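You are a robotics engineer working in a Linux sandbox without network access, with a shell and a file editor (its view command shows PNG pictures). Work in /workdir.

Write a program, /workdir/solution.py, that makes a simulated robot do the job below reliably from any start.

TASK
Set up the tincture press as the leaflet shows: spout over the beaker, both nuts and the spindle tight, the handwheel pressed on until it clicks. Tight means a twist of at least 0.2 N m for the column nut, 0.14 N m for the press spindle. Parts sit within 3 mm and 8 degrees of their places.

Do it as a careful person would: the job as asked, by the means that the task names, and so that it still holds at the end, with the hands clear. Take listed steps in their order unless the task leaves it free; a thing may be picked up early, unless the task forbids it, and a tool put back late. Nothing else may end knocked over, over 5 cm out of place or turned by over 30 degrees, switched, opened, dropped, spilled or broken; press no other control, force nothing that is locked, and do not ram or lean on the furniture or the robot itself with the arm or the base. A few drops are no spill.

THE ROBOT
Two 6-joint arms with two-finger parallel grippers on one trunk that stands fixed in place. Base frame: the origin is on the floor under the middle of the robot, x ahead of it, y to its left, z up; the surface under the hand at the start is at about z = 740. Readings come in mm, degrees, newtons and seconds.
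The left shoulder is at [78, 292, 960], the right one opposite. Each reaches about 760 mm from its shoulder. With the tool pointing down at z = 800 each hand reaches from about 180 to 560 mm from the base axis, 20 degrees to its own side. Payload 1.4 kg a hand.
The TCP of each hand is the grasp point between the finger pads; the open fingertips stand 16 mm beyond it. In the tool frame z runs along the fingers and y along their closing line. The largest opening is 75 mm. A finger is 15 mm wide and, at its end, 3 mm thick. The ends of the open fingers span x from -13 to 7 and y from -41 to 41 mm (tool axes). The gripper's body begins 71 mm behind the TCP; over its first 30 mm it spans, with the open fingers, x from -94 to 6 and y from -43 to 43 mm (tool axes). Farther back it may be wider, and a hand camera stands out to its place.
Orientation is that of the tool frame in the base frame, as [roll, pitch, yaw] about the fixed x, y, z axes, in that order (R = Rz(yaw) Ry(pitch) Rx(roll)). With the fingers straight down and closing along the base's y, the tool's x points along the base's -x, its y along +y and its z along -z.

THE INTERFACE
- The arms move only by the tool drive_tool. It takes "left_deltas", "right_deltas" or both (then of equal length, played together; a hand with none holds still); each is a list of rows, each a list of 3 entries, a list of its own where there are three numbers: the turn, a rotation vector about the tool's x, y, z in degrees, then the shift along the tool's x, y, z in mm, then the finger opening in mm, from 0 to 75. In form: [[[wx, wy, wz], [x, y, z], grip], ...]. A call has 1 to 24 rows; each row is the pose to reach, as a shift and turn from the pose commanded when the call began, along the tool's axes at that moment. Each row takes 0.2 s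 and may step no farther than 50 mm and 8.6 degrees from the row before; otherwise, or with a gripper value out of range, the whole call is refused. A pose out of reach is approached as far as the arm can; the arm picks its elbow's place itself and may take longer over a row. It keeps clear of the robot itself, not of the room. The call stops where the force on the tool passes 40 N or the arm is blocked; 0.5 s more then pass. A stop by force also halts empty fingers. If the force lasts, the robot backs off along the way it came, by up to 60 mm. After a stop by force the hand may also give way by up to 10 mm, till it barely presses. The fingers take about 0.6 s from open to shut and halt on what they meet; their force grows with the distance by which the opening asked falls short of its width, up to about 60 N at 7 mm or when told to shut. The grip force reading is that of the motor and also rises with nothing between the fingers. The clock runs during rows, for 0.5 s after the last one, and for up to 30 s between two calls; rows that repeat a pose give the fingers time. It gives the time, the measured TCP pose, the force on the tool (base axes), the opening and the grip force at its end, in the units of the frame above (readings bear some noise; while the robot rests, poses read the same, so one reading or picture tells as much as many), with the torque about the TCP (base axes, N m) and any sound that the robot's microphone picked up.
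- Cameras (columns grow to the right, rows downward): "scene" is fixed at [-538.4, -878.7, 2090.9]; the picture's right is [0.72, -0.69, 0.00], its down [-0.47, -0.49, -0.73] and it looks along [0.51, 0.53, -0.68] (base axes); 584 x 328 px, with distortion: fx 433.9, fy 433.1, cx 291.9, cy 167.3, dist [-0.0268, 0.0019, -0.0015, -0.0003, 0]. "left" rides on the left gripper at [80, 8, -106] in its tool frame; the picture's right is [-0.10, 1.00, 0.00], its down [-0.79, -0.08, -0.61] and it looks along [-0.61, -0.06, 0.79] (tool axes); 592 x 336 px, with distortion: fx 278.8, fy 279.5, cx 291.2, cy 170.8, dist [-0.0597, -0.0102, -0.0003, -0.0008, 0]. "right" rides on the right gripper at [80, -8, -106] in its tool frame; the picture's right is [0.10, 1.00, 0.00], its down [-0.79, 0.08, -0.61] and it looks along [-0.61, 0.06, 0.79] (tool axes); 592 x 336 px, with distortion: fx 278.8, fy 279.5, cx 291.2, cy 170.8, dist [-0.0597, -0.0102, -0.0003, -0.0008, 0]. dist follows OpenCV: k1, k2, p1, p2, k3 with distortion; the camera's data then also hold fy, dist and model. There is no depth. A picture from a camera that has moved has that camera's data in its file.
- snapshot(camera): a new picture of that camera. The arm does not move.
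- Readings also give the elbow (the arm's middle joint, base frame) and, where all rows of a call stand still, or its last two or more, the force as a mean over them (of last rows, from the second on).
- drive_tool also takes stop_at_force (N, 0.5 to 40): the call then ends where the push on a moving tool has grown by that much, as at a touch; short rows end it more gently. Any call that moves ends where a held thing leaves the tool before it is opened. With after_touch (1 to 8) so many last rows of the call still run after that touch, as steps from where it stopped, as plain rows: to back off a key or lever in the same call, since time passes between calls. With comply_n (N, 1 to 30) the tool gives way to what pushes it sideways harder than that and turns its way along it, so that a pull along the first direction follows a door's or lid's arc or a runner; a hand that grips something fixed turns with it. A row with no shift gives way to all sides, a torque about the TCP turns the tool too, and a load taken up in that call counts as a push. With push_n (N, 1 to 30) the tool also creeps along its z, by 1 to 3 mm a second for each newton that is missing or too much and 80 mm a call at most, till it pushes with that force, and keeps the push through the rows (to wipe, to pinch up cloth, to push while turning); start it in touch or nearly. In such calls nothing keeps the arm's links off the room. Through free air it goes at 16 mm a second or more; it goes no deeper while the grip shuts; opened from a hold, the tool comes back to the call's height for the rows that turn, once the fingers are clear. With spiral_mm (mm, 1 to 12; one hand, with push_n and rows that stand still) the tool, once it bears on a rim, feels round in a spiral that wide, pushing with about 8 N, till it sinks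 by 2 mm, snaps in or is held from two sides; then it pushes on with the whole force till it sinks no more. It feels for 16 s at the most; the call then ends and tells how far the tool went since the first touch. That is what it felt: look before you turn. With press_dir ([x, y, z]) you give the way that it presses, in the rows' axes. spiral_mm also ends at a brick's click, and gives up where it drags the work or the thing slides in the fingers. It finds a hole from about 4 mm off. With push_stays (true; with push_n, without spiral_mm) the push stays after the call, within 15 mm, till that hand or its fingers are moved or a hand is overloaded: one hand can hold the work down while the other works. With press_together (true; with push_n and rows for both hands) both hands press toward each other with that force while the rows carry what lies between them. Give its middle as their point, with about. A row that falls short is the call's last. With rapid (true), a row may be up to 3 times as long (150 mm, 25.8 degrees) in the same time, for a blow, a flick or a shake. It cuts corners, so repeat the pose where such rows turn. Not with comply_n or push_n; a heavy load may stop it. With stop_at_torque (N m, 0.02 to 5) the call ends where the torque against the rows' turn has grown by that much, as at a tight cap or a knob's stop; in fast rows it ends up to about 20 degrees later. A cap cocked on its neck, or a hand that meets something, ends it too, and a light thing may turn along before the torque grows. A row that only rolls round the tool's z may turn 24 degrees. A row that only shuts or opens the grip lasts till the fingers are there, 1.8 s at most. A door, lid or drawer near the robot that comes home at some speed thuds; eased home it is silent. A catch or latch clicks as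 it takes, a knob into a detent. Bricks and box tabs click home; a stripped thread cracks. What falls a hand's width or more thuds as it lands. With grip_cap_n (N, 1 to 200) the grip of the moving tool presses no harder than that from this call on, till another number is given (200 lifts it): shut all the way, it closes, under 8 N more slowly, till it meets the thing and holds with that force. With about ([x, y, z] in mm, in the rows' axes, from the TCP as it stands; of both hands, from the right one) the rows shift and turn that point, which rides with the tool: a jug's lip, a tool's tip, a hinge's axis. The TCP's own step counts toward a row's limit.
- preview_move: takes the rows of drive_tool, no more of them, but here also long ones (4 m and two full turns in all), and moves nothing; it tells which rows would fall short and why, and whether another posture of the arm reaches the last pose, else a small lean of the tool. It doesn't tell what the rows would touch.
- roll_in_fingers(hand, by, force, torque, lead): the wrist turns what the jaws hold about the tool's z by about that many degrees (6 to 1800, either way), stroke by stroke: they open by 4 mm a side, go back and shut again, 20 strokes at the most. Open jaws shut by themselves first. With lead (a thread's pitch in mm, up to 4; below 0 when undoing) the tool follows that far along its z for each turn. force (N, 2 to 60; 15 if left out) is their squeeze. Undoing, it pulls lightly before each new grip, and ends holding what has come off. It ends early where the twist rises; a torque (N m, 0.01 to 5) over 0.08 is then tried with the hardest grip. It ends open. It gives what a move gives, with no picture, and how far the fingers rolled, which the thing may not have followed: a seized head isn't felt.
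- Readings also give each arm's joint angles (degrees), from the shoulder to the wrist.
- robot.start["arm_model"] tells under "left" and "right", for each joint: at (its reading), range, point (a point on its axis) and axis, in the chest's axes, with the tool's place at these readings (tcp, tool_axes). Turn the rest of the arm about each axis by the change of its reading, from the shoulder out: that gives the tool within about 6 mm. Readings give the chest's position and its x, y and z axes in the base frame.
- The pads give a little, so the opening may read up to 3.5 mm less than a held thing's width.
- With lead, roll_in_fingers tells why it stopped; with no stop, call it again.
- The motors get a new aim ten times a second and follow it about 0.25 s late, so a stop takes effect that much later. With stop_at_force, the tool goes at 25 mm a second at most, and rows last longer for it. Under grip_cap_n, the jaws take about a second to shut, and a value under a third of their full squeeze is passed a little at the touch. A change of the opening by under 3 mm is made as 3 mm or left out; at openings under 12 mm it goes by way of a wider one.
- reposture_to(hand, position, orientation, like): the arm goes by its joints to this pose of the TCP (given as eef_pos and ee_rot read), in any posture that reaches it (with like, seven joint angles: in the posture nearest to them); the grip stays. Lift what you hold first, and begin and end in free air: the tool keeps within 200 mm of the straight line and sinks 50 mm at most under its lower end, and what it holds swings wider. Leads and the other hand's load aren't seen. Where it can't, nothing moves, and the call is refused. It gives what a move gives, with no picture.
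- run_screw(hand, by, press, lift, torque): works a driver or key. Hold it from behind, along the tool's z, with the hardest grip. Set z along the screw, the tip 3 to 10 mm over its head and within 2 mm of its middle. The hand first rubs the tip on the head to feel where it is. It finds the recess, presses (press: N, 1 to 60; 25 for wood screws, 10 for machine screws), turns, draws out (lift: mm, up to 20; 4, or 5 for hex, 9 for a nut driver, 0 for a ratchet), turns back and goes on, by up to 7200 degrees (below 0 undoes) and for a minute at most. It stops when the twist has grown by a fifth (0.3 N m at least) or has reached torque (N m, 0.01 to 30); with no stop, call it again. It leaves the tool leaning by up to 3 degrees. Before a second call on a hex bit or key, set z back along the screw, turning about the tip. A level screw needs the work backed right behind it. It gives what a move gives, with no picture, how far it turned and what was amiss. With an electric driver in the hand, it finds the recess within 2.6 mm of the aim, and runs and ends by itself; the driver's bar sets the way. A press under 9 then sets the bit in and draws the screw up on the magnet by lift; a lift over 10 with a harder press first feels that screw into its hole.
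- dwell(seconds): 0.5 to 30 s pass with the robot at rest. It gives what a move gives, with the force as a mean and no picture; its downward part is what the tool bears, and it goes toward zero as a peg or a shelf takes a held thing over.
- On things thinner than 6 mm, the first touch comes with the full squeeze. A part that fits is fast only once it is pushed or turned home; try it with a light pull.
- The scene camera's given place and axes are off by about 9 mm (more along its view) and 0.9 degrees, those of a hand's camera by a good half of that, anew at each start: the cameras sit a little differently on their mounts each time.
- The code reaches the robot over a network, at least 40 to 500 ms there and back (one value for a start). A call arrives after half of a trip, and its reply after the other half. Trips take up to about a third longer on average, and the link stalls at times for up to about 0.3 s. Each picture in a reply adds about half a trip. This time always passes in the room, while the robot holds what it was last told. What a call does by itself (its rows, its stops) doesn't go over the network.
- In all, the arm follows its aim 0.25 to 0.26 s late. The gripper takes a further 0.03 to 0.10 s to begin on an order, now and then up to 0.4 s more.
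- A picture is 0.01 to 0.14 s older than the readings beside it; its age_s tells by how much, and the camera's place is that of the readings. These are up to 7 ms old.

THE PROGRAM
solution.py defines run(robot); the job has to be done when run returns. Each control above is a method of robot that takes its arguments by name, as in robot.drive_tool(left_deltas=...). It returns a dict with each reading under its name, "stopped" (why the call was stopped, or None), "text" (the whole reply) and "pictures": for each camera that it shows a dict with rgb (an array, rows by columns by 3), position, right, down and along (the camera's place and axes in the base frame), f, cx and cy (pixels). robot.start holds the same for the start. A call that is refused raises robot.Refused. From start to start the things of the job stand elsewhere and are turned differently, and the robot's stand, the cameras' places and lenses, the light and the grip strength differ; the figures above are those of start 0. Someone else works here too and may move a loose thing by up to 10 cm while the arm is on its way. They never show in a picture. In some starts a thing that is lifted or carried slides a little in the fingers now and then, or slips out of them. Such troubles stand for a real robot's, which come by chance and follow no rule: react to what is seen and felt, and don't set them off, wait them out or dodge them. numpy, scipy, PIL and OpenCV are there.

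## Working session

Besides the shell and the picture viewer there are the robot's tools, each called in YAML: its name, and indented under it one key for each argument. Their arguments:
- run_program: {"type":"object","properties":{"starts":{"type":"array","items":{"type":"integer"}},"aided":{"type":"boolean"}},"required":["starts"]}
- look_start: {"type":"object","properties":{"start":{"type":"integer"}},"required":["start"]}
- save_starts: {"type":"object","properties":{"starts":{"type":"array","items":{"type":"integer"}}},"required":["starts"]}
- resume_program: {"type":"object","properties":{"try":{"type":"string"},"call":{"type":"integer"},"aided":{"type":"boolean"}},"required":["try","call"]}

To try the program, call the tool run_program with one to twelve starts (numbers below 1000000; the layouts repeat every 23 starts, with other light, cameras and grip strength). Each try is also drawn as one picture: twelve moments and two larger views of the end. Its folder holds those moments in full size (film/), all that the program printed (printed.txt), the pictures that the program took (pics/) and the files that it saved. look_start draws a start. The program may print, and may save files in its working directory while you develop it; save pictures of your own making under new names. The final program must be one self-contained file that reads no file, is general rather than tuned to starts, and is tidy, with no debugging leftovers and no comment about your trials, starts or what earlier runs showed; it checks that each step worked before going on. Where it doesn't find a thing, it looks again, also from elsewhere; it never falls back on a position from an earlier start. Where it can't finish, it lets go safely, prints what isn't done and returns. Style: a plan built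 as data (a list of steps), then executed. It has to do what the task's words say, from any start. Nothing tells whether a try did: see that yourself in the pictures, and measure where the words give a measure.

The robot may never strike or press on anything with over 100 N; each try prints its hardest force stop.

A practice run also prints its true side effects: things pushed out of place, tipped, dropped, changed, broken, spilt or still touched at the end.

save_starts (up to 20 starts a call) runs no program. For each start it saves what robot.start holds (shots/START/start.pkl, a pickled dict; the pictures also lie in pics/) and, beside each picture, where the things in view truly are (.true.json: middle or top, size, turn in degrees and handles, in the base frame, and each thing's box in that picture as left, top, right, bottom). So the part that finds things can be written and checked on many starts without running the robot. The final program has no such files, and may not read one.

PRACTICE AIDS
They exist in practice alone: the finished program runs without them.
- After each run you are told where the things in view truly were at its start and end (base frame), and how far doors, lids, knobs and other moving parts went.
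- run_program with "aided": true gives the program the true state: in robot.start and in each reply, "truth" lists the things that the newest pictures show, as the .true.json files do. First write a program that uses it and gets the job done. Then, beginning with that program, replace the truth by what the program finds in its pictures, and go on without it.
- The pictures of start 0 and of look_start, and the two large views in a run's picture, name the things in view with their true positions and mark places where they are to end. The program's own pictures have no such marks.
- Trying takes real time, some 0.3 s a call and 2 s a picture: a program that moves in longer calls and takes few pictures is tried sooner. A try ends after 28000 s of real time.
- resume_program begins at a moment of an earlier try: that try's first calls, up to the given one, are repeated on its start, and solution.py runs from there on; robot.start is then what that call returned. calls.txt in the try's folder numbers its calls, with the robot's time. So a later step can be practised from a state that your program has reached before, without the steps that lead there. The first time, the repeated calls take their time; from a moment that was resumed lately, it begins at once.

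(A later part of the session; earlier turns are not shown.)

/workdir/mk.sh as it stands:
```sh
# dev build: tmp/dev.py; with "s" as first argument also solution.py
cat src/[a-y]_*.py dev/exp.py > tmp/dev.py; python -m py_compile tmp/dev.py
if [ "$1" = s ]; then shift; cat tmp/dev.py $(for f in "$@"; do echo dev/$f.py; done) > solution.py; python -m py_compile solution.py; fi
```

```bash
cd /workdir; cat src/j_fitter.py src/k_plan.py
```

```text
# ---------------------------------------------------------------- putting the press together

HOVER = 22.0
# Where to try, in mm from the seat's middle, when a part will not go in.
FEELERS = ((0, 0, 0), (0, 0, 0), (0.9, 0, 0), (-0.9, 0, 0), (0, 0.9, 0), (0, -0.9, 0))
# Forces (N) and sizes of shaking that ease a part down once it has entered.
EASINGS = ((3, 1.3), (3, 2.0), (5, 1.3), (2, 2.6), (6, 2.0))
# Grips for turning an upright part.
TWIST_GRIPS = {"nut": pinch(3, 6, np.arange(0.0, 61, 5)), "spindle": pinch(62, 6, np.arange(0.0, 91, 7.5))}


@dataclass(eq=False)
class Seat:
    """Where a part belongs. `entry`, `halt` and `slack` are heights above its home."""
    kind: str
    on: str  # the part that it is centred on
    height: float  # of its underside over that part's
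    entry: float  # where it first meets what guides it
    halt: float = 0.0  # how far the hand takes it
    slack: float = 1.8  # how much higher still counts as in
    at: tuple = PEDESTAL
    holes: tuple = (0.0,)
    aim: float = 1.0  # how exactly it must be lined up
    reach: float = 430.0  # up to which distance from the shoulder the arm is exact enough
    watched: bool = False  # whether the other hand's camera helps from the start
    pitch: float = 0.0  # of its thread
    thing: Thing = None

    def strain(self, distance):
        return (np.maximum(distance - self.reach, 0) / 80) ** 2 + (np.maximum(275 - distance, 0) / 40) ** 2


class Fitter(Carrier):
    """Seats, screws on and presses on the parts."""

    def part_for(self, seat):
        """The part for a seat; of the nuts, one that is still loose."""
        if seat.thing is None:
            loose = [thing for thing in self.parts if thing.kind == seat.kind and thing.parent is None]
            return min(loose, key=lambda thing: norm(thing.position - self.place(seat)[:3, 3]))
        return seat.thing

    def place(self, seat, yaw=0.0, rise=0.0):
        on = self.part(seat.on)
        x, y, _ = apply(on.pose, np.r_[seat.at, 0] if on is self.base else on.shape.height * UP)
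        return pose(rot_z(yaw_of(self.base.pose) + yaw), [x, y, on.position[2] + seat.height + rise])

    def rise(self, seat):
        return seat.thing.position[2] - self.place(seat)[2, 3]

    def place_base(self, seats):
        """Draws the base to where the arms work well on those seats."""
        def merit(places):
            total = 0.0
            for seat in seats:
                spot, part = apply(places, np.r_[seat.at, 0]), self.part_for(seat)
                far = [reach_of(side, part.middle) > 590 and side != self.nearest_side(part) for side in SIGN]
                reaches = [reach_of(side, spot) for side in SIGN]
                total += np.min([seat.strain(reach) + RELAY * relay for reach, relay in zip(reaches, far)], 0)
                total += seat.watched * (np.maximum(np.max(reaches, 0) - 520, 0) / 200) ** 2
            return total

        for _ in range(4):
            if not self.haul(self.base, merit, merit(self.base.pose) - RELAY):
                break

    def seating(self, seat):
        """Prices an arm's grips for seating the part."""
        def costs(side, grips):
            T, rise = self.place(seat, 0, seat.halt), seat.entry + HOVER - seat.halt
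            if seat.pitch:
                found = self.room.sweeps(side, seat.thing, T, grips, 0, rise, 135)[0]
            else:
                found = self.room.seat_costs(side, seat.thing, T @ HANDLING[seat.kind].spins, grips, rise).min(0)
            return found + seat.strain(reach_of(side, T[:3, 3]))

        return costs

    def watch(self, arm, seat):
        """Brings the other hand's camera to look at the seat from the side. Returns the arms that see it."""
        points = apply(self.place(seat), grid(seat.holes, [0], seat.entry + np.array([-12.0, -4, 4, 12, 20])))
        q = self.room.vantage(arm.other, points, [15, 28, 42], [260, 320, 390, 480], crosswise=True)
        if q is None:
            return [arm]
        if norm(q - arm.other.joints) > 20:
            self.travel(arm.other, q, 0)
        return [arm, arm.other]

    def see_seat(self, arm, eyes, seat, slip=1.0):
        self.see_held(arm, eyes, self.base, self.part(seat.on), slip=slip)

    def touch_down(self, arm, eyes, seat, yaw, aside):
        """Lines the part up just over its seat, then lowers it by the shoulder alone, while friction holds the rest."""
        thing, holes = seat.thing, np.outer(seat.holes, [1.0, 0, 0])
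        for patience in (0.8, 1.0, 1.2, 1.5, 2.0):
            arc = twists(arm.side, arm.stance.true_joints(), thing.position)[:3, 1]
            q = solve(arm.side, shifted(self.place(seat, yaw, seat.entry), aside) @ inverse(thing.local))
            arm.settle(forward(arm.side, q + [0, 6 / arc[2], 0, 0, 0, 0]), speed=8)
            self.see_seat(arm, eyes, seat, 0.3)
            off = apply(thing.pose, holes) - apply(self.place(seat, yaw, seat.entry), holes) - aside
            above = off[:, 2].mean()
            if norm((off - arc * above / arc[2])[:, :2]).max() < patience * seat.aim:
                break
        q = arm.aim.copy()
        q[1] = arm.joints[1] - (above + 4) / arc[2] - arm.sag[1] + STICTION[1] * arm.friction[1] + 0.3
        arm.run(list(np.linspace(arm.aim, q, 6)[1:]) + [q])
        self.see_seat(arm, eyes, seat, 0.5)

    def ease_down(self, arm, eyes, seat, yaw):
        """Pushes the part lightly and shakes it. Tells whether it went all the way in."""
        thing = seat.thing
        for number, (force, shake) in enumerate(EASINGS):
            rise = self.rise(seat)
            if number > 1:
                arm.glide(self.place(seat, yaw, rise + 3) @ inverse(thing.local), speed=4)
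            to = seat.halt if rise < seat.entry - 3 else max(seat.halt, seat.entry - 8)
            arm.bear([self.place(seat, yaw, to) @ inverse(thing.local)], thing.local[:3, 3],
                     -force * UP * (seat.kind != "herb"), shake=shake)
            self.see_seat(arm, eyes, seat)
            if self.rise(seat) < seat.halt + seat.slack:
                return True
            if self.rise(seat) > seat.entry - 3:
                return False
        return False

    def insert(self, arm, seat, yaw, took=lambda: True):
        """Puts the held part in its seat, anew until it is in and `took()`. Returns the arms that watch."""
        thing = seat.thing
        self.park(arm.other)
        self.travel(arm, self.place(seat, yaw, seat.entry + HOVER) @ inverse(thing.local))
        for trial, aside in enumerate(FEELERS):
            eyes = self.watch(arm, seat) if seat.watched or trial else [arm]
            self.see_seat(arm, eyes, seat)
            self.touch_down(arm, eyes, seat, yaw, aside)
            if self.ease_down(arm, eyes, seat, yaw) and took():
                return eyes
            arm.bear([self.place(seat, yaw, seat.entry + 9) @ inverse(thing.local)], thing.local[:3, 3], 0 * UP, 6, 1.3)
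        raise Setback(f"the {seat.kind} would not go in")

    def stack(self, seat):
        """Sets a part in its seat, lets go, and looks whether it sits right."""
        thing = seat.thing = self.part_for(seat)
        arm, spins = self.fetch(thing, self.seating(seat)), HANDLING[seat.kind].spins
        costs = self.room.seat_costs(arm.side, thing, self.place(seat, 0, seat.halt) @ spins, inverse(thing.local)[None],
                                     seat.entry + HOVER - seat.halt)
        yaw = HANDLING[seat.kind].turns[self.best(costs)[0]]
        eyes = self.insert(arm, seat, yaw)
        arm.relax()
        self.let_go(arm, self.base, raised(thing.pose, -seat.halt), (1.5, 1.5, 1.5, 2, 2, 2))
        self.see(eyes, self.base, self.part(seat.on), thing)
        miss = inverse(self.place(seat, yaw)) @ thing.pose
        flaw = max(norm(miss[:2, 3]) / 2.5, miss[2, 3] / (seat.slack + 1), tilt_of(miss) / 4,
                   abs(yaw_of(miss)) / 5 if seat.kind == "pan" else 0)
        if flaw > 1 + self.whim / 3 and thing.support >= 0.4 and not seat.halt:
            raise Setback(f"the {seat.kind} sits askew")
        self.settle_in(seat, max(0, self.rise(seat)) if seat.kind == "wheel" else 0)
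        for view in self.views:
            self.belief.match(view, thing, 0.5)

    def settle_in(self, seat, rise):
        """Takes the part to stand upright on its seat's axis."""
        T = pose(rot_z(yaw_of(seat.thing.pose)), self.place(seat, 0, rise)[:3, 3])
        self.belief.put(seat.thing, self.base, inverse(self.base.pose) @ T, (0.7, 0.7, 1, 0.4, 0.4, 2))

    def turn(self, arm, T, grip, first, last, force):
        """Swings the hand round a part at T to the last of two yaws, bearing down. Tells how far it stays behind."""
        def yaw():
            middle = (first + last) / 2
            return middle + wrap(yaw_of(inverse(T) @ arm.pose @ inverse(grip)) - middle)

        hands = T @ pose(rot_z(np.linspace(yaw(), last, 17)[1:])) @ grip
        with contextlib.suppress(Stop):
            arm.bear(list(hands), apply(inverse(grip), grip[2, 3] * UP), -force * UP, speed=35)
        return abs(yaw() - last)

    def start_thread(self, seat):
        """Sets the part on its thread and turns it until a light pull no longer lifts it."""
        thing = seat.thing
        arm = self.fetch(thing, self.seating(seat))
        (cost,), (first,), (last,) = self.room.sweeps(
            arm.side, thing, self.place(seat, 0, seat.halt), inverse(thing.local)[None], 0, seat.entry + HOVER - seat.halt, 135)

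        def took():
            self.park(arm.other)
            T, grip = self.place(seat, 0, self.rise(seat)), inverse(thing.local)
            self.turn(arm, T, grip, first, last, 4)
            height = thing.position[2]
            arm.bear([arm.pose], thing.local[:3, 3], 4 * UP, shake=1.3)
            lifted = thing.position[2] - height
            arm.relax()
            if lifted > 4:
                self.turn(arm, raised(T, lifted), grip, last, first, 0)
            return lifted <= 4

        self.insert(arm, seat, first, took)
        self.let_go(arm, self.base, pose(rot_z(yaw_of(thing.pose)), self.place(seat, 0, seat.halt - 1)[:3, 3]), (0.7, 0.7, 2, 0.4, 0.4, 2))

    def screw_on(self, seat):
        """Starts a part on its thread and turns it, stroke by stroke, until the hardest grip moves it no more."""
        thing = seat.thing = self.part_for(seat)
        if thing.parent is not self.base:
            self.start_thread(seat)
        handling, grips, rise = HANDLING[seat.kind], TWIST_GRIPS[seat.kind], max(self.rise(seat), 0)
        sweeps = np.array([self.room.sweeps(arm.side, thing, self.place(seat, 0, rise), grips, rise, 0, 210) for arm in self.arms])
        a, g = self.best(sweeps[:, 0] + (180 - tilt_of(grips)) / 50)
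        arm, grip, (first, last) = self.arms[a], grips[g], sweeps[a, 1:, g]
        self.park(arm.other)
        self.travel(arm, backed_off(self.place(seat, first, rise) @ grip, 30), handling.loose)
        self.see([arm], self.base, thing)
        tight = at_home = 0
        for _ in range(int((rise / seat.pitch + 3) * 360 / (first - last) * 1.5)):
            T = self.place(seat, 0, max(self.rise(seat), 0))
            if norm(arm.pose[:3, 3] - (T @ pose(rot_z(first)) @ grip)[:3, 3]) > 2.5:
                arm.settle(T @ pose(rot_z(first)) @ grip, speed=10)
            lag = self.stroke(arm, seat, T, grip, first, last)
            self.settle_in(seat, max(self.rise(seat) - seat.pitch * (first - last) / 360, 0))
            at_home += (first - last) * (self.rise(seat) < seat.slack / 2)
            tight = tight + 1 if lag > 1.8 and self.rise(seat) < 2 * seat.slack else 0
            self.turn(arm, self.place(seat, 0, self.rise(seat)), grip, last, first, 0)
            self.see([arm], self.base, thing)
            if tight == 2 or at_home > 360 * (1 + seat.slack / seat.pitch):
                return self.withdraw(arm, 30)
        raise Setback(f"the {seat.kind} did not come tight")

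    def stroke(self, arm, seat, T, grip, first, last):
        """Grips, turns and lets go. Tells by how many degrees the hand lagged at the end."""
        handling = HANDLING[seat.kind]
        arm.jaws(0, 3, grip_cap_n=handling.force)
        if abs(arm.opening - handling.width) > 5:
            arm.jaws(handling.loose)
            raise Setback(f"the jaws missed the {seat.kind}")
        lag = self.turn(arm, T, grip, first, last, 2)
        arm.run([arm.joints - arm.sag] * 4, [0, 0, handling.loose, handling.loose])
        return lag

    def press_on(self, seat):
        """Sets a part in its seat and presses on its middle, harder and harder, until it clicks."""
        if seat.thing is None or seat.thing.parent is not self.base:
            self.link.clicks = 0
            self.stack(seat)
        if self.link.clicks:
            return
        thing, top = seat.thing, seat.thing.shape.height * UP
        hands = pokes(apply(thing.pose, top) + 2 * UP, ANY_TURN, np.arange(0.0, 61, 5), [0])
        tips = apply(inverse(hands), apply(thing.pose, top))
        costs = [self.room.costs(arm.side, [hands, backed_off(hands, 25)], 0)
                 + [norm(arm.strain(q, tip, UP)) * 4 for q, tip in zip(solve(arm.side, hands), tips)] for arm in self.arms]
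        a, k = self.best(np.array(costs))
        arm, hold = self.arms[a], inverse(thing.pose) @ hands[k]
        self.park(arm.other)
        self.travel(arm, backed_off(hands[k], 25), 0)
        self.see([arm], self.base, thing)
        arm.settle(thing.pose @ hold, speed=6)
        for force in (4, 10, 15, 20, 25, 30, 35):
            if not self.link.clicks:
                arm.bear([raised(thing.pose @ hold, -3)], tips[k], -force * UP, shake=1.0)
        arm.relax()
        self.withdraw(arm, 30)
        if not self.link.clicks:
            raise Setback(f"the {seat.kind} did not click")

    def recover(self):
        """Frees the hands after a setback; what one of them holds is set down on the table."""
        for arm in self.arms:
            thing = arm.held
            arm.relax()
            if thing is None:
                if self.room.margins(arm, arm.stance.true_joints()[None], arm.opening)[0] < 15:
                    arm.jaws(min(75, arm.opening + 12), 3)
                    self.withdraw(arm, 45)
            elif thing.kind != "pan" and arm.opening < HANDLING[thing.kind].width - 8:
                arm.held = None
                self.belief.put(thing, None, lying(thing.kind, *thing.middle[:2]), doubt_on_table(thing.kind, 10))
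                self.withdraw(arm, 45)
                self.search(thing, [], norm(CELLS - thing.middle[:2]) < 200)
            else:
                if slack(solve(arm.side, raised(arm.pose, 30))) > 0:
                    arm.glide(raised(arm.pose, 30), speed=6)
                self.set_down(arm, *self.room.stops(thing))

    def clear_off(self):
        for arm in self.arms:
            self.park(arm)


# ---------------------------------------------------------------- the plan

@dataclass
class Step:
    says: str
    action: object
    arguments: tuple = ()
    needed: bool = True


def make_plan():
    """The leaflet's steps in their order."""
    beaker = Seat("beaker", "base", 20, 4, at=BEAKER_RING)
    pan = Seat("pan", "base", 62, 6)
    plate = Seat("plate", "pan", 3, 12, aim=1.3)
    basket = Seat("basket", "plate", 0, 11)
    herb = Seat("herb", "basket", 10, 60, halt=29, slack=4, aim=2.5)
    piston = Seat("piston", "basket", 58, 12, slack=3)
    block = Seat("block", "piston", 25, 5, slack=3)
    bar = Seat("bar", "base", COLUMN_TOP, 27.5, holes=(-72, 72), reach=380, watched=True)
    nuts = [Seat("nut", "base", 196.3, 8.7, halt=8, slack=3, at=at, reach=390, watched=True, pitch=1.25) for at in COLUMNS]
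    spindle = Seat("spindle", "bar", -15, 37, halt=20, slack=4, reach=340, watched=True, pitch=5)
    wheel = Seat("wheel", "spindle", 73, 12, slack=5.5, reach=360, watched=True)
    return [
        Step("find the parts", Fitter.survey),
        Step("draw the base near", Fitter.place_base, ([beaker, pan, plate, basket, herb, piston, block],), needed=False),
        Step("stand the beaker in the brass ring", Fitter.stack, (beaker,)),
        Step("set the drip pan in the steel ring, its spout over the beaker", Fitter.stack, (pan,)),
        Step("lay the drain plate on the pan's pin", Fitter.stack, (plate,)),
        Step("stand the basket round the plate", Fitter.stack, (basket,)),
        Step("put the herb bundle in the basket", Fitter.stack, (herb,)),
        Step("put the piston in the basket", Fitter.stack, (piston,)),
        Step("set the pressure block on the piston", Fitter.stack, (block,)),
        Step("draw the base nearer", Fitter.place_base, ([bar, *nuts, spindle, wheel],), needed=False),
        Step("lay the crossbar on the columns", Fitter.stack, (bar,)),
        Step("tighten the first column nut", Fitter.screw_on, (nuts[0],)),
        Step("tighten the second column nut", Fitter.screw_on, (nuts[1],)),
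        Step("screw the spindle in tight", Fitter.screw_on, (spindle,)),
        Step("press the handwheel on until it clicks", Fitter.press_on, (wheel,)),
        Step("take the hands clear", Fitter.clear_off),
    ]


def succeeds(action, *arguments):
    try:
        action(*arguments)
    except Setback as setback:
        print("Setback:", setback)
        return False
    return True


def carry_out(fitter, step):
    """Does a step; after a setback, frees the hands and goes about it a little differently."""
    for fitter.whim in (0.0, 0.5, 1.0, 1.5, 2.0)[:5 if step.needed else 3]:
        if succeeds(step.action, fitter, *step.arguments):
            return True
        any(succeeds(fitter.recover) for _ in range(3))
    return False


def run(robot):
    fitter, plan = Fitter(robot), make_plan()
    for number, step in enumerate(plan):
        if not carry_out(fitter, step) and step.needed:
            succeeds(fitter.clear_off)
            print("Not done:", "; ".join(left.says for left in plan[number:-1] if left.needed))
            return
    print("The press is set up.")
```

```bash
cd /workdir; cat dev/mock.py dev/mk2.sh; cat dev/exp.py
```

```text
# kinematic stand-in for the robot: python dev/mock.py LAYOUT; runs solution.py in tmp/mock/LAYOUT
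import os;os.environ['OPENBLAS_NUM_THREADS']=os.environ['OMP_NUM_THREADS']='1'
import sys,pickle,time,types,numpy as np,cv2;cv2.setNumThreads(1);sys.path.insert(0,'/workdir/dev')
from truth import truth,KIND
L=int(sys.argv[1]);d=f'/workdir/tmp/mock/{L}';os.makedirs(d,exist_ok=True);os.chdir(d)
S=types.ModuleType('S');sys.modules['S']=S;exec(compile(open(os.environ.get('SOL','/workdir/tmp/dev.py')).read(),'/workdir/tmp/dev.py','exec'),S.__dict__);globals().update({k:v for k,v in S.__dict__.items() if k[0]!='_' and k not in('KIND','d','S','L')})
NAME={v:k for k,v in KIND.items()};rng=np.random.default_rng(L)
HOME=dict(beaker=[(0,-45.5,20)],pan=[(0,22,62)],plate=[(0,22,65)],basket=[(0,22,65)],herb=[(0,22,75)],piston=[(0,22,123)],block=[(0,22,148)],bar=[(0,22,178.5)],nut=[(72,22,196.3),(-72,22,196.3)],spindle=[(0,22,163.5)],wheel=[(0,22,239)])
import warnings;warnings.simplefilter('ignore',UserWarning)
ENTRY=dict(beaker=4,pan=6,plate=12,basket=12,herb=60,piston=12,block=5,bar=26.5,nut=8.7,spindle=37,wheel=10)
class Mock:
    class Refused(Exception):pass
    def __init__(s):
        s.start=pickle.load(open(f'/workdir/shots/{L%23}/start.pkl','rb'));s.t=0;s.n=0;s.pics=0;s.q={h:read_joints(s.start,h) for h in SIGN};s.cmd={h:forward(h,s.q[h]) for h in SIGN};s.op={h:75. for h in SIGN};s.held={h:None for h in SIGN};s.things=[];s.said=set();s.cpu=time.process_time();s.on={};s.poke=None;s.snapped=False;s.low=np.zeros(3)
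        s.mount={h:inverse(s.cmd[h])@picture_pose(s.start['pictures'][h]) for h in SIGN}
        for k,x,y,yaw in truth(L):
            if k=='leaflet':continue
            T=on_table(x,y,yaw)
            if k=='pan':T=T@pose(p=[0,11.6,0])
            if k=='spindle':T=lying(k,x,y,yaw)
            s.things.append(Thing(k,T))
        s.base=[t for t in s.things if t.kind=='base'][0];s.start['truth']=s.truth();s.victim=rng.choice([t for t in s.things if t.kind in HOME]) if L>=23 else None
    def truth(s):
        o=[]
        for t in s.things:
            T=t.pose;c=apply(T,np.array([0,-11.6,11.])) if t.kind=='pan' else t.middle;o.append(dict(name=NAME[t.kind],centre=c.round().tolist(),yaw=round(float(bearing(-T[:3,2]) if t.kind=='spindle' and tilt_of(T)>45 else yaw_of(T))),tilt=round(float(tilt_of(T)))))
        return o
    def say(s,key,*a):
        if key not in s.said:s.said.add(key);S.note('MOCK',*key,*a)
    def reply(s,text=''):
        r=dict(stopped=None,text=text,time_s=s.t,truth=s.truth())
        for h in SIGN:T=forward(h,s.q[h]);r.update({h+'_eef_pos':T[:3,3].tolist(),h+'_ee_rot':Rotation.from_matrix(T[:3,:3]).as_euler('xyz',degrees=True).tolist(),h+'_opening':s.op[h],h+'_grasp_force':0,h+'_torque':[0,0,0],h+'_ft_force':[0,0,0]})
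        return r
    def tick(s,dt):s.n+=1;c=time.process_time();s.t+=dt+c-s.cpu;s.cpu=c
    def snapshot(s,camera):
        s.tick(.4);s.pics+=1;p=dict(s.start['pictures'][camera])
        if camera!='scene':C=forward(camera,s.q[camera])@s.mount[camera];p.update(position=C[:3,3],right=C[:3,0],down=C[:3,1],along=C[:3,2])
        return dict(pictures={camera:p},text='',stopped=None,truth=s.truth())
    def reposture_to(s,hand,position,orientation,like=None):
        s.tick(1);s.go(hand,pose(Rotation.from_euler('xyz',orientation,degrees=True).as_matrix(),position),s.op[hand] if not s.held[hand] else 0);return s.reply()
    def home(s,t):
        p=apply(inverse(s.base.pose),t.position)
        return next((np.array(x) for x in HOME.get(t.kind,[]) if norm(p[:2]-x[:2])<5),None)
    def go(s,h,T,grip):
        s.cmd[h]=T;q=solve(h,T);q0=s.q[h]
        if slack(q)<-6.5:s.say(('beyond reach',h,s.n//5),q.round())
        s.q[h]=np.clip(q,LOW,HIGH)+SAG;H=forward(h,s.q[h]);text='';t=s.held[h][0] if s.held[h] else None
        v=s.victim
        if v is not None and s.n>25 and norm(H[:3,3]-v.middle)<160 and W.tag==v.kind:
            s.victim=None
            for _ in range(99):
                N=shifted(v.pose,rng.uniform(60,100)*heading(rng.uniform(0,360)));P=apply(N,v.shape.skin)
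                if on_map(W.w.room.off_table,P).max()<10 and all(o.shape.distance(apply(inverse(o.pose),P)).min()>15 for o in s.things if o is not v):v.local=N;S.note('SOMEONE',v.kind);break
        if t is not None:
            _,local,width=s.held[h];N=H@local;x=s.home(t)
            if t is s.base:
                c=apply(inverse(local),np.array([0,0,5.]));a=apply(t.pose,c);b=apply(H,np.array([0,0,5.]));t.local=drawn(t.shape,t.pose,c,(b-a)*[1,1,0])
            elif t.kind in('nut','spindle') and x is not None and t.position[2]-TABLE-x[2]<(8.8 if t.kind=='nut' else 20.5) and (t in s.on or N[2,3]<t.position[2]):
                z=s.on.setdefault(t,8.7 if t.kind=='nut' else 20);a=wrap(yaw_of(N)-yaw_of(t.pose));z2=z+a/360*(1.25 if t.kind=='nut' else 5);B=s.base.pose
                s.on[t]=max(z2,0);P=pose(rot_z(yaw_of(N)),apply(B,x+[0,0,s.on[t]]));s.q[h]=solve(h,P@pose(rot_z(6. if z<=0 else 0))@inverse(local));t.parent=s.base;t.local=inverse(B)@P
            else:
                floor=TABLE-apply(N,t.shape.skin)[:,2].min()
                if x is not None and t.position[2]>TABLE+10 and N[2,3]<TABLE+x[2]+ENTRY[t.kind]:
                    floor=TABLE+x[2]-N[2,3];N=pose(rot_z(yaw_of(N)),apply(s.base.pose,x+[0,0,max(0,-floor)]));s.q[h]=solve(h,N@inverse(local))
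                elif floor>0:N=raised(N,floor);s.q[h]=solve(h,N@inverse(local))
                t.parent=None;t.local=N
            if grip>width+1:
                s.held[h]=None;x=s.home(t)
                if t is s.base or t in s.on:pass
                elif x is not None:t.local=pose(rot_z(yaw_of(inverse(s.base.pose)@t.pose)),x);t.parent=s.base
                else:
                    fall=apply(t.pose,t.shape.skin)[:,2].min()-TABLE
                    if fall>8:s.say(('DROPPED',t.kind,s.n),round(fall))
                    t.local=raised(t.pose,-fall) if t.kind=='spindle' else on_table(*t.position[:2],yaw_of(t.pose))
        elif s.op[h]<1:
            tips=apply(H,grid([-8.,0,7],[-3,0,3],[16]));low=tips[tips[:,2]<tips[:,2].min()+.5].mean(0)
            if s.poke and s.poke[0]==h:
                _,t,pt=s.poke;top=apply(t.pose,pt)
                if low[2]>top[2]+1.5:s.poke=None
                else:
                    J=twists(h,q0,top)[:3];C=J@(np.degrees(J).T/1000/STIFFNESS[:,None]);d=low-top;F=np.linalg.solve(C,d);lat=norm(F[:2]);mu=.5*HANDLING[t.kind].weight+.3*max(-F[2],0)
                    if t.parent is None and lat>mu:
                        F[:2]*=mu/lat;F[2]=(d[2]-C[2,:2]@F[:2])/C[2,2];t.local=drawn(t.shape,t.pose,pt,(d-C@F)*[1,1,0])
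                    s.q[h]=s.q[h]-np.degrees(J).T@F/1000/STIFFNESS
                    if t.parent is None:pass
                    elif F[2]<-17 and not s.snapped:s.snapped=True;text='heard: snap\n'
            else:
                for t in sorted(s.things,key=lambda t:t.middle[2]):
                    for pt in np.array(TOUCH_POINTS.get(t.kind,()),float):
                        if norm(apply(t.pose,pt)-s.low)<5 and low[2]-apply(t.pose,pt)[2]<-1:s.poke=(h,t,pt);s.q[h]=q0;low=s.low
            s.low=low
        if s.held[h] is None:
            if grip<s.op[h]-.5:
                ys=np.arange(-s.op[h]/2,s.op[h]/2,.25);pad=np.array([[[x,y,z] for y in ys] for x,z in((0,12),(0,4),(-8,4),(-3,-4),(5,8),(-8,12))])
                for t in sorted(s.things,key=lambda t:t.kind in('base','bar')):
                    hit=ys[(t.shape.distance(apply(inverse(t.pose)@H,pad.reshape(-1,3)))<.1).reshape(6,-1).any(0)]
                    if len(hit) and hit[-1]-hit[0]>grip:
                        grip=hit[-1]-hit[0];s.held[h]=(t,shifted(inverse(H)@t.pose,[0,-(hit[0]+hit[-1])/2*(t.parent is None and t is not s.base),0]),grip);break
            s.op[h]=grip
        P,R=arm_balls(h,s.q[h],s.op[h]);o=[k for k in SIGN if k!=h][0];P2,R2=arm_balls(o,s.q[o],s.op[o]);a,b=R>5,R2>5;tag=W.tag
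        gap=(norm(P[a][:,None]-P2[b])-R[a][:,None]-R2[b]).min()
        if gap<58:s.say(('arms near',tag),round(gap))
        gap=(BODY.distance(P[6:])-R[6:]-np.where(R[6:]>34,16,0)).min()
        if gap<0:s.say(('platform',tag),round(gap))
        for t in s.things:
            if not(s.held[h] and t is s.held[h][0]) and not(s.poke and s.poke[1] is t) and (gap:=(t.shape.distance(apply(inverse(t.pose),P))-R).min())<-1.5 and t.kind!=tag:s.say(('touch',t.kind,tag),round(gap,1))
            m=s.held[h][0] if s.held[h] else s.poke[1] if s.poke else None
            if m and t is not m and t.parent is None and t is not s.base and (t.shape.distance(apply(inverse(t.pose)@m.pose,m.shape.skin)).min()<0 or m.shape.distance(apply(inverse(m.pose),t.skin)).min()<0):s.say(('load hits',t.kind,tag))
        return text
    def drive_tool(s,left_deltas=None,right_deltas=None,**k):
        rows={h:r for h,r in(('left',left_deltas),('right',right_deltas)) if r};C={h:s.cmd[h] for h in rows};n=len(next(iter(rows.values())));assert 1<=n<=24;text=''
        for i in range(n):
            for h,r in rows.items():
                T=C[h]@pose(rot(r[i][0]),r[i][1]);assert row_length(s.cmd[h],T,50,8.6)<=1 and 0<=r[i][2]<=75,'row too long';text+=s.go(h,T,r[i][2])
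        s.tick(.2*n+.75);return s.reply(text)
M=Mock()
def adopt(thing,c):
    T=c.pose
    if thing.kind not in('base','bar','pan','rest'):z=thing.pose[:3,2];a=np.cross(z,T[:3,2]);T=pose(rot(np.degrees(a))@thing.pose[:3,:3],T[:3,3])
    elif thing.kind=='bar' and T[:3,0]@thing.pose[:3,0]<0:T=T@pose(rot_z(180))
    return T
def match(self,view,thing,needed=.4,guesses=None):
    if len(view.outline(thing,self.things)[0])<14:return 0.
    c=min([t for t in M.things if t.kind==thing.kind],key=lambda t:norm(t.middle-thing.middle))
    if norm(c.middle-thing.middle)>(14 if thing.kind!='herb' else 25):return .1
    T=adopt(thing,c);thing.local=T if thing.parent is None else inverse(thing.parent.pose)@T;self.reset(thing,np.full(6,.3));return .8
def pick_out(belief,views,thing,allowed):
    for c in M.things:
        if c.kind==thing.kind and c.parent is None and on_map(allowed,c.middle) and not any(o is not thing and o.kind==c.kind and norm(o.middle-c.middle)<15 for o in belief.things) and any(len(v.outline(c,M.things)[0])>=14 for v in views):
            belief.put(thing,None,c.pose if thing not in belief.things or thing.kind=='spindle' else adopt(thing,c),np.full(6,.3));thing.support=.8;return True,[]
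    return False,[]
S.Belief.match=match;S.find_mount=lambda views,nominal:nominal;S.line_up=S.table_tone=lambda *a:None;S.pick_out=pick_out;W.keep=bool(os.environ.get('KEEP'))
if os.environ.get('PROF'):
    import cProfile,pstats;pr=cProfile.Profile();pr.runcall(S.run,M);pstats.Stats(pr).sort_stats('cumtime').print_stats(45)
else:S.run(M)
print(f'L{L} t {M.t:.0f} calls {M.n} pics {M.pics} cpu {time.process_time():.0f} not home:',[t.kind for t in M.things if t.kind in HOME and (t.parent is None or M.on.get(t,0)>0.2)],'' if M.snapped else 'no snap')
# usage: mk2.sh L ... ; runs mocks two at a time
sh mk.sh
printf '%s\n' "$@" | xargs -P2 -I{} sh -c 'python dev/mock.py {} > tmp/m{}.txt 2>&1'
for a in "$@"; do tail -${N:-3} tmp/m$a.txt; grep -h "FAIL\|SETB\|Error\|MOCK\|^  File" tmp/mock/$a/notes.txt | tail -${K:-8} | cut -c1-170; done


import pickle,traceback,time,os
np.set_printoptions(precision=1,suppress=True,linewidth=250)
KIND={'press base':'base','small beaker':'beaker','drip pan':'pan','drain plate':'plate','press basket':'basket','herb bundle':'herb','press piston':'piston','pressure block':'block','crossbar':'bar','column nut':'nut','press spindle':'spindle','handwheel':'wheel','screw rest':'rest'}
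OUT=open('notes.txt','w')
class W: tag='';w=None;r=None;depth=0;keep=True;steps=None;resume=None
def note(*a): print(f'{W.r.n:4d} {W.r.t:4.0f}'+' '*W.depth,*a,file=OUT,flush=True)
class Spy:
    def __init__(s,r): s.r=r;s.start=r.start;s.Refused=r.Refused;s.n=0;s.t=0;s.last=[];s.rep=r.start;s.see(r.start)
    def see(s,rep):
        tr=rep.get('truth') or []
        if isinstance(tr,dict):tr=tr.get('things',[])
        s.last=[t for t in tr if t['name'] in KIND] or s.last
    def __getattr__(s,name):
        def f(**k):
            rep=getattr(s.r,name)(**k);s.n+=1;s.see(rep);s.t=rep.get('time_s',s.t)
            if name!='snapshot':s.rep=rep
            extra=[l for l in rep['text'].split('\n') if l and not l.startswith(('left','right','time_s','chest'))]
            if extra and name!='snapshot':note('#',name,' | '.join(extra)[:300])
            return rep
        return f
class Pk(pickle.Pickler):
    def persistent_id(s,o):
        if isinstance(o,type) and globals().get(o.__name__) is o:return ('c',o.__name__)
        if isinstance(o,Link):return ('l',o.clicks)
    def reducer_override(s,o):
        if isinstance(o,View):return (object.__new__,(View,),{k:v for k,v in vars(o).items() if k not in('rgb','image','covered','edge_maps')})
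        if isinstance(o,np.ndarray) and o.dtype==np.float32 and o.size>30000:return (np.float32,(o.astype(np.float16),))
        return NotImplemented
class Up(pickle.Unpickler):
    def persistent_load(s,p):
        if p[0]=='c':return globals()[p[1]]
        if s.link is not None:s.link.clicks=p[1]
        return s.link
def keep(name):
    if W.keep:
        with open(name,'wb') as f:Pk(f,4).dump(dict(w=W.w,n=W.r.n,truth=W.r.last,tag=W.tag,seats=getattr(W,'seats',None)))
def tell(t):
    c=t.middle if t.kind!='pan' else apply(t.pose,np.array([0,-11.6,11]));tr=sorted([x for x in W.r.last if KIND[x['name']]==t.kind],key=lambda x:norm(x['centre']-c))
    return f'{t.kind} s{t.support:.2f} '+(f"e{(c-tr[0]['centre']).round().astype(int)} z{tr[0]['centre'][2]-740:.0f} t{tilt_of(t.pose):.0f}/{tr[0]['tilt']}" if tr else f'{t.middle.round()}')
def brief(o):
    if isinstance(o,Arm):return o.side[0].upper()
    if isinstance(o,(Thing,Seat)):return o.kind
    if o is None:return '-'
    if isinstance(o,(bool,np.bool_,int,str)):return str(o)
    if isinstance(o,float):return f'{o:.1f}'
    if isinstance(o,Haul):return f'haul c{o.cost:.1f} {brief(o.arm)} pt{o.point} pitch{180-tilt_of(o.hand):.0f} to{o.path[-1][:2,3].round()} way{[t.kind for t in o.in_the_way]}'
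    if isinstance(o,np.ndarray) and o.size<=3:return str(o)
    if isinstance(o,np.ndarray) and o.shape==(4,4):return f'{o[:3,3].round()}p{180-tilt_of(o):.0f}'
    if isinstance(o,(list,tuple)) and len(o)<4:return '('+' '.join(map(brief,o))+')'
    return '.'
def traced(cls,name,after=None,before=True):
    f=getattr(cls,name)
    def g(self,*a,**k):
        if before:note(name,*map(brief,a))
        W.depth+=1
        try:r=f(self,*a,**k)
        finally:W.depth-=1
        if after:note('>',name,after(self,r,*a))
        return r
    setattr(cls,name,g)
def rel(w,seat):
    D=inverse(w.place(seat))@seat.thing.pose;return f'rel{D[:3,3]} tilt{tilt_of(D):.1f} yaw{yaw_of(D):.0f} '+tell(seat.thing)
def lagof(a):return f'lag{a.aim+a.sag-a.joints}'
_look=Arm.look
def look(self):
    v=_look(self);v.n=W.r.n;return v
Arm.look=look
_see=Scout.see
def see(self,arms,*wanted,**k):
    r=_see(self,arms,*wanted,**k);keep(f's{W.r.n:04d}.pkl');note('see',*[a.side[0] for a in arms],*[tell(t) for t in dict.fromkeys(wanted)]);return r
Scout.see=see
traced(Scout,'survey',lambda w,r:[a.offset for a in w.arms].__repr__().replace('array','')+' '+'; '.join(tell(t) for t in w.things))
traced(Scout,'search',lambda w,r,t,*a:f'{r} '+tell(t));traced(Scout,'examine');traced(Scout,'confirm',lambda w,r,a,t:f'{r} '+tell(t),False)
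traced(Carrier,'grasp',lambda w,r,a,t,g:f'local{t.local[:3,3]} open{a.opening} pitch{180-tilt_of(a.pose):.0f} '+tell(t))
for n in 'take','set_down','put_aside','draw_near','free_up','let_go':traced(Carrier,n)
traced(Carrier,'plan_haul',lambda w,r,*a:brief(r),False);traced(Carrier,'drag',lambda w,r,a,t,*x:tell(t)+f' at{t.middle.round()} yaw{yaw_of(t.pose):.0f}')
traced(Fitter,'insert',lambda w,r,a,s,*x:f'reach{reach_of(a.side,s.thing.position):.0f} pitch{180-tilt_of(a.pose):.0f}')
traced(Fitter,'touch_down',lambda w,r,a,e,s,*x:rel(w,s),False);traced(Fitter,'ease_down',lambda w,r,a,e,s,*x:f'{r} '+rel(w,s)+' '+lagof(a),False)
_turn=Fitter.turn
def turn(self,arm,*a):
    r=_turn(self,arm,*a);W.tq=W.r.rep[arm.side+'_torque'];return r
Fitter.turn=turn
traced(Fitter,'stack',lambda w,r,s:rel(w,s),False)
traced(Fitter,'stroke',lambda w,r,a,s,T,g,f,l:f'{f-l:.0f} lag {r:.1f} T{W.tq} '+rel(w,s),False);traced(Fitter,'recover');traced(Fitter,'start_thread')
def succeeds(action,*arguments):
    try:action(*arguments)
    except Setback as e:
        note('SETBACK',e,[f.name for f in traceback.extract_tb(e.__traceback__) if f.name not in('g','succeeds')]);return False
    return True
_carry=carry_out
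def carry_out(fitter,step):
    W.w=fitter;k=W.plan.index(step)
    if W.steps is not None and k not in W.steps:return True
    W.tag=next((a.kind for a in step.arguments if isinstance(a,Seat)),step.action.__name__);keep(f'step{k:02d}.pkl');note('STEP',k,step.says);ok=_carry(fitter,step);note('DONE' if ok else 'FAILED',k,W.tag);return ok
_plan=make_plan
def make_plan():
    W.plan=_plan();W.seats=[s.arguments[0] for s in W.plan if s.arguments and isinstance(s.arguments[0],Seat)];return W.plan
_run=run
def run(robot):
    W.r=Spy(robot)
    try:
        if W.resume is None:_run(W.r)
        else:
            u=Up(open(W.resume,'rb'));u.link=Link(W.r);d=u.load();W.r.n=d['n'];make_plan()
            for s,o in zip(W.seats,d['seats']):s.thing=o.thing
            all(carry_out(d['w'],s) or not s.needed for s in W.plan[int(W.resume[-6:-4]):])
    except Exception:note(traceback.format_exc());print('EXC')
    note('END cpu',round(time.process_time()))
```

```bash
cd /workdir; sh mk.sh; cat dev/ld.py dev/nt.sh; ls runs | tail -15; ls runs/018_start14 | head -30
```

```text
# load saved states of a run: from ld import *; w=state('018_start0',123)
import os;os.environ['OPENBLAS_NUM_THREADS']='1'
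import sys,glob,pickle,time;sys.path.insert(0,'/workdir/dev')
_cwd=os.getcwd();os.chdir('/workdir/tmp')
exec(compile(''.join(open(f).read() for f in sorted(glob.glob('/workdir/src/[a-y]_*.py'))),'/workdir/tmp/dev.py','exec'))
_src=open('/workdir/dev/exp.py').read();exec(_src[_src.index('class Up('):_src.index('def keep(')]);os.chdir(_cwd)
from truth import load,KIND
from PIL import Image
np.set_printoptions(precision=2,suppress=True,linewidth=220)
def folder(run):return run if '/' in run else f'/workdir/runs/{run}'
def picfile(run,n):
    snaps=[int(l.split()[0]) for l in open(f'{folder(run)}/calls.txt') if 'snapshot' in l]
    pics=sorted([f for f in glob.glob(f'{folder(run)}/pics/*.png') if 'scene' not in f and not f.split('/')[-1].startswith('000')],key=lambda f:int(f.split('/')[-1].split('_')[0]))
    return pics[snaps.index(n)-len(snaps)]
def state(run,n):
    u=Up(open(f'{folder(run)}/'+(f's{n:04d}.pkl' if isinstance(n,int) else n+'.pkl'),'rb'));u.link=None;d=u.load();w=d['w'];w.truth=d['truth'];w.seats={}
    for s in d['seats'] or ():w.seats[s.kind+('2' if s.kind in w.seats else '')]=s
    if 'mock' not in run:
        for i,o in enumerate(w.views):
            v=w.views[i]=View(load(picfile(run,o.n)),o.stance);v.cover_robot(v.arm.other.stance)
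    return w
def overlay(v,things,S=2,gam=.7,cov=False):
    im=cv2.resize((255*(v.rgb/255.)**gam).astype(np.uint8),None,fx=S,fy=S,interpolation=cv2.INTER_CUBIC)
    if cov:
        for c in cv2.findContours(v.covered,cv2.RETR_LIST,cv2.CHAIN_APPROX_SIMPLE)[0]:cv2.polylines(im,[c*S],True,(255,255,0))
    for t in things:
        P,D,w=v.outline(t,things)
        if not len(P):continue
        T=t.pose;uv,n,m=v.linearise(inverse(v.camera()),apply(T,P),D@T[:3,:3].T);d,c=v.find_edges(uv,n,w,2)
        for p,ok in zip(uv,(c>.2)&(np.abs(d)<1.2)):cv2.circle(im,tuple(((p+.5)*S-.5).round().astype(int).tolist()),1,(0,255,0) if ok else (255,0,0),-1)
    return im[::-1,::-1]
def crop(v,things,at,half=(100,70),S=3):
    u=(v.size-1-v.pixels(at)).round().astype(int);u=np.clip(u,half,v.size-half)
    return overlay(v,things,S)[S*(u[1]-half[1]):S*(u[1]+half[1]),S*(u[0]-half[0]):S*(u[0]+half[0])]
def tile(ims,cols,out='/workdir/tmp/a.png'):
    ims=list(ims)+[0*ims[0]]*(-len(ims)%cols);Image.fromarray(np.vstack([np.hstack(ims[i:i+cols]) for i in range(0,len(ims),cols)])).save(out)
def plan_view(w,extra=(),S=.6):
    im=np.full((int(800*S),int(1500*S),3),255,np.uint8);f=lambda P:np.c_[(750-P[:,1])*S,(850-P[:,0])*S].round().astype(np.int32)
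    for t in w.things:cv2.polylines(im,[cv2.convexHull(f(t.skin))],True,(0,0,0));cv2.putText(im,t.kind,tuple(f(t.middle[None])[0].tolist()),0,.4,(200,0,0))
    for P in extra:cv2.polylines(im,[cv2.convexHull(f(P))],True,(0,160,0))
    for h in SIGN:
        for r in (3,490,615,700):cv2.circle(im,tuple(f(shoulder(h)[None])[0].tolist()),int(r*S),(190,190,255))
    cv2.polylines(im,[cv2.convexHull(f(BODY.skin))],True,(99,99,99));return im
if __name__=='__main__':
    run=sys.argv[1];ims=[]
    for a in sys.argv[2:]:
        n,_,k=a.partition(':');w=state(run,int(n))
        ims+=[crop(v,w.things,(w.seats[k].thing if k in w.seats and w.seats[k].thing else w.part(k)).middle) if k else overlay(v,w.things,1 if len(sys.argv)>4 else 2) for v in w.views]
    tile(ims,2 if ims[0].shape[1]<700 and len(ims)>1 else 1)
# usage: nt.sh RUN START FROM TO [all]; notes between two call numbers
awk -v a=$3 -v b=$4 '$1>=a && $1<=b' runs/$1_start$2/notes.txt | { if [ -z "$5" ]; then grep -v " see \|  search \|> search\|let_go"; else cat; fi; } | sed 's/^ *\([0-9]*\) *[0-9]* /\1 /;s/  */ /g;s/\[ /[/g;s/\.\]/]/g;s/\. / /g' | cut -c1-${C:-170}
017_start6
017_start7
017_start8
018_start0
018_start1
018_start11
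018_start14
018_start18
018_start2
018_start20
018_start3
018_start5
018_start7
019_start0
019_start1
calls.txt
film
film.png
notes.txt
pics
printed.txt
s0020.pkl
s0022.pkl
s0025.pkl
s0033.pkl
s0035.pkl
s0037.pkl
s0039.pkl
s0042.pkl
s0045.pkl
s0047.pkl
s0052.pkl
s0054.pkl
s0058.pkl
s0060.pkl
s0062.pkl
s0068.pkl
s0072.pkl
s0074.pkl
s0078.pkl
s0080.pkl
s0082.pkl
s0085.pkl
s0088.pkl
s0090.pkl
```

```bash
cd /workdir; cat runs/018_start*/notes.txt | grep "#" | sed 's/^ *[0-9]* *[0-9]* *//;s/[0-9.-]\+/N/g' | cut -c1-150 | sort | uniq -c | sort -rn | head -12
echo; for s in runs/018_start*; do grep -A2 " grasp [LR]" $s/notes.txt | grep " see " | sed 's/.*see [lr] //' | awk '{print $1,$2}'; done | sed 's/ s/ /' | awk '{a[$1]=a[$1]" "$2} END{for(k in a)print k,a[k]}' | sed 's/ 0\./ /g'
echo; grep -h "stroke" runs/018_start14/notes.txt | sed 's/^ *\([0-9]*\) *[0-9]* */\1 /;s/  */ /g' | awk 'NR>14 && NR<21 || NR>38' | cut -c1-130
```

```text
     11 # drive_tool stops so far: N, the hardest at N N
      6 # drive_tool stopped in row N (left hand): the held thing left the tool; the commanded pose is now the measured one
      1 # drive_tool the left forearm leant on something, up to N N
      1 # drive_tool stops so far: N, the hardest at N N | stopped in row N (left hand): the force on the tool passed its limit at N N (the readings are from 
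      1 # drive_tool stopped in row N (right hand): the held thing left the tool; the commanded pose is now the measured one
      1 # drive_tool heard: snap

herb  63 59
pan  62 42 91 86 85 84 89 90 64 62 76 79 85 80 39 65 53 62 82 81 68 66 69 57 52 58 84 81 62 54 69 73 78 75 73 77 78 74 70 59 88 72 43 51 61 66
spindle  67 70 65 70
basket  78 60 81 66
wheel  80 58
nut  81 83 93 89 99 94 88 90
block  76 71 78 74 77 71
piston  62 55
plate  85 81 78 78 79 81 81 85 71 82 00 00 71 54 67 63 70 68 62 63 68 64 73 67 76 75
beaker  60 65 48 54 49 63 50 53 38 62 61 42 62 67 55 50 55 62 42 57 52 53 55 57 59 56 48 50 44 40 50 58 47 58 52 67 79 85 35 38 46 41
bar  99 95

522 > stroke 150 lag 2.4 T[0.05, 0.0, 0.45] rel[-0.4 -0.6 -0.2] tilt0.1 yaw-22 nut s0.72 e[-3 4 1] z203 t0/0
580 > stroke 210 lag 1.0 T[-0.23, 0.05, 0.11] rel[-0.7 0.8 5.2] tilt0.1 yaw45 nut s0.85 e[-2 4 0] z209 t0/0
588 > stroke 210 lag 0.8 T[-0.26, -0.21, 0.1] rel[-0.8 0.8 4.8] tilt0.3 yaw45 nut s0.85 e[-2 5 0] z209 t0/0
596 > stroke 210 lag 0.6 T[0.08, 0.31, 0.05] rel[-0.7 0.6 4.4] tilt0.3 yaw45 nut s0.80 e[-2 5 0] z208 t0/0
604 > stroke 210 lag 1.3 T[-0.23, -0.23, 0.09] rel[-0.8 0.5 3.7] tilt0.3 yaw45 nut s0.88 e[-2 5 0] z207 t0/0
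612 > stroke 210 lag 0.9 T[-0.22, 0.07, 0.09] rel[-0.8 0.7 3. ] tilt0.3 yaw45 nut s0.82 e[-2 5 1] z206 t0/0
```

```bash
cd /workdir; grep -h "stroke\|held thing\|STEP 1" runs/018_start14/notes.txt | sed 's/^ *\([0-9]*\) *[0-9]* */\1 /;s/  */ /g;s/tilt.*\(z[0-9]*\) t.*/\1/;s/> stroke//;s/# drive_tool stopped in row \([0-9]*\).*/LEFT \1/' | tail -42 | cut -c1-90; grep -l "held thing" runs/018_start*/notes.txt
```

```text
397 STEP 11 tighten the first column nut
438  150 lag 0.4 T[-0.16, 0.22, 0.11] rel[-0.7 -0.7 6.6] z209
444  150 lag 0.1 T[0.06, -0.08, 0.11] rel[-0.4 -0.4 6. ] z209
450  150 lag 0.0 T[0.11, -0.16, 0.08] rel[-0.4 -0.3 5.7] z208
456  150 lag 0.1 T[-0.03, 0.07, 0.09] rel[-0.7 -0.6 5.2] z208
462  150 lag 0.1 T[0.03, -0.03, 0.1] rel[-0.2 -0.4 5. ] z207
468  150 lag 0.2 T[-0.05, 0.0, 0.08] rel[-0.6 -0.4 4.5] z207
474  150 lag 0.1 T[0.04, -0.03, 0.1] rel[-0.3 -0.4 4.1] z206
480  150 lag 0.1 T[-0.08, 0.11, 0.06] rel[-0.3 -0.3 3.8] z206
486  150 lag 0.4 T[-0.11, 0.31, 0.08] rel[-0.3 -0.7 2.9] z205
492  150 lag 0.1 T[-0.17, 0.26, 0.07] rel[-0.2 -0.6 2.4] z205
498  150 lag 0.2 T[-0.12, 0.21, 0.12] rel[-0.4 -0.4 1.6] z204
504  150 lag 0.0 T[0.06, -0.17, 0.05] rel[-0.1 -0.1 1.2] z204
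510  150 lag 0.1 T[0.09, -0.19, 0.08] rel[ 0.1 -0.5 0.7] z203
516  150 lag 2.9 T[0.06, 0.03, 0.56] rel[-0.2 -0.6 0.3] z203
522  150 lag 2.4 T[0.05, 0.0, 0.45] rel[-0.4 -0.6 -0.2] z203
525 STEP 12 tighten the second column nut
580  210 lag 1.0 T[-0.23, 0.05, 0.11] rel[-0.7 0.8 5.2] z209
588  210 lag 0.8 T[-0.26, -0.21, 0.1] rel[-0.8 0.8 4.8] z209
596  210 lag 0.6 T[0.08, 0.31, 0.05] rel[-0.7 0.6 4.4] z208
604  210 lag 1.3 T[-0.23, -0.23, 0.09] rel[-0.8 0.5 3.7] z207
612  210 lag 0.9 T[-0.22, 0.07, 0.09] rel[-0.8 0.7 3. ] z206
620  210 lag 1.2 T[-0.32, -0.15, 0.07] rel[-0.8 0.6 2. ] z206
627  210 lag 1.1 T[-0.38, -0.15, 0.06] rel[-1. 0.6 1. ] z205
634  210 lag 0.8 T[-0.32, -0.21, 0.08] rel[-1. 0.4 0.5] z204
641  210 lag 1.1 T[-0.38, -0.19, 0.09] rel[-0.9 0.5 -0.2] z203
648  210 lag 4.9 T[-0.12, 0.21, 0.77] rel[-0.6 0.5 -0.3] z203
653 LEFT 16
654  210 lag 96.0 T[-0.01, -0.05, -0.04] rel[-0.5 0.3 -0.7] z203
657 STEP 13 screw the spindle in tight
716  120 lag 2.3 T[0.2, 0.25, 0.13] rel[-0.1 0.3 16.8] z222
722  120 lag 2.5 T[0.23, 0.23, 0.12] rel[-0.3 0.2 15. ] z221
728  120 lag 1.9 T[0.24, 0.11, 0.11] rel[-0.5 0.2 13.4] z219
734  120 lag 1.9 T[0.24, 0.12, 0.1] rel[-0.1 0.4 11.7] z217
740  120 lag 1.6 T[0.14, -0.08, 0.08] rel[-0.3 0. 10. ] z216
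746  120 lag 1.7 T[0.19, 0.01, 0.08] rel[-0.3 0.3 8.1] z214
752  120 lag 1.5 T[0.22, 0.0, 0.09] rel[-0.5 0.3 6.5] z212
758  120 lag 1.8 T[0.18, 0.05, 0.07] rel[-0.1 0.3 5. ] z211
764  120 lag 2.1 T[0.21, 0.21, 0.1] rel[-0.5 -0. 3.5] z209
770  120 lag 2.2 T[0.24, 0.22, 0.14] rel[0.2 0.4 1.9] z208
773 STEP 14 press the handwheel on until it clicks
812 STEP 15 take the hands clear
runs/018_start11/notes.txt
runs/018_start14/notes.txt
runs/018_start3/notes.txt
runs/018_start5/notes.txt
```

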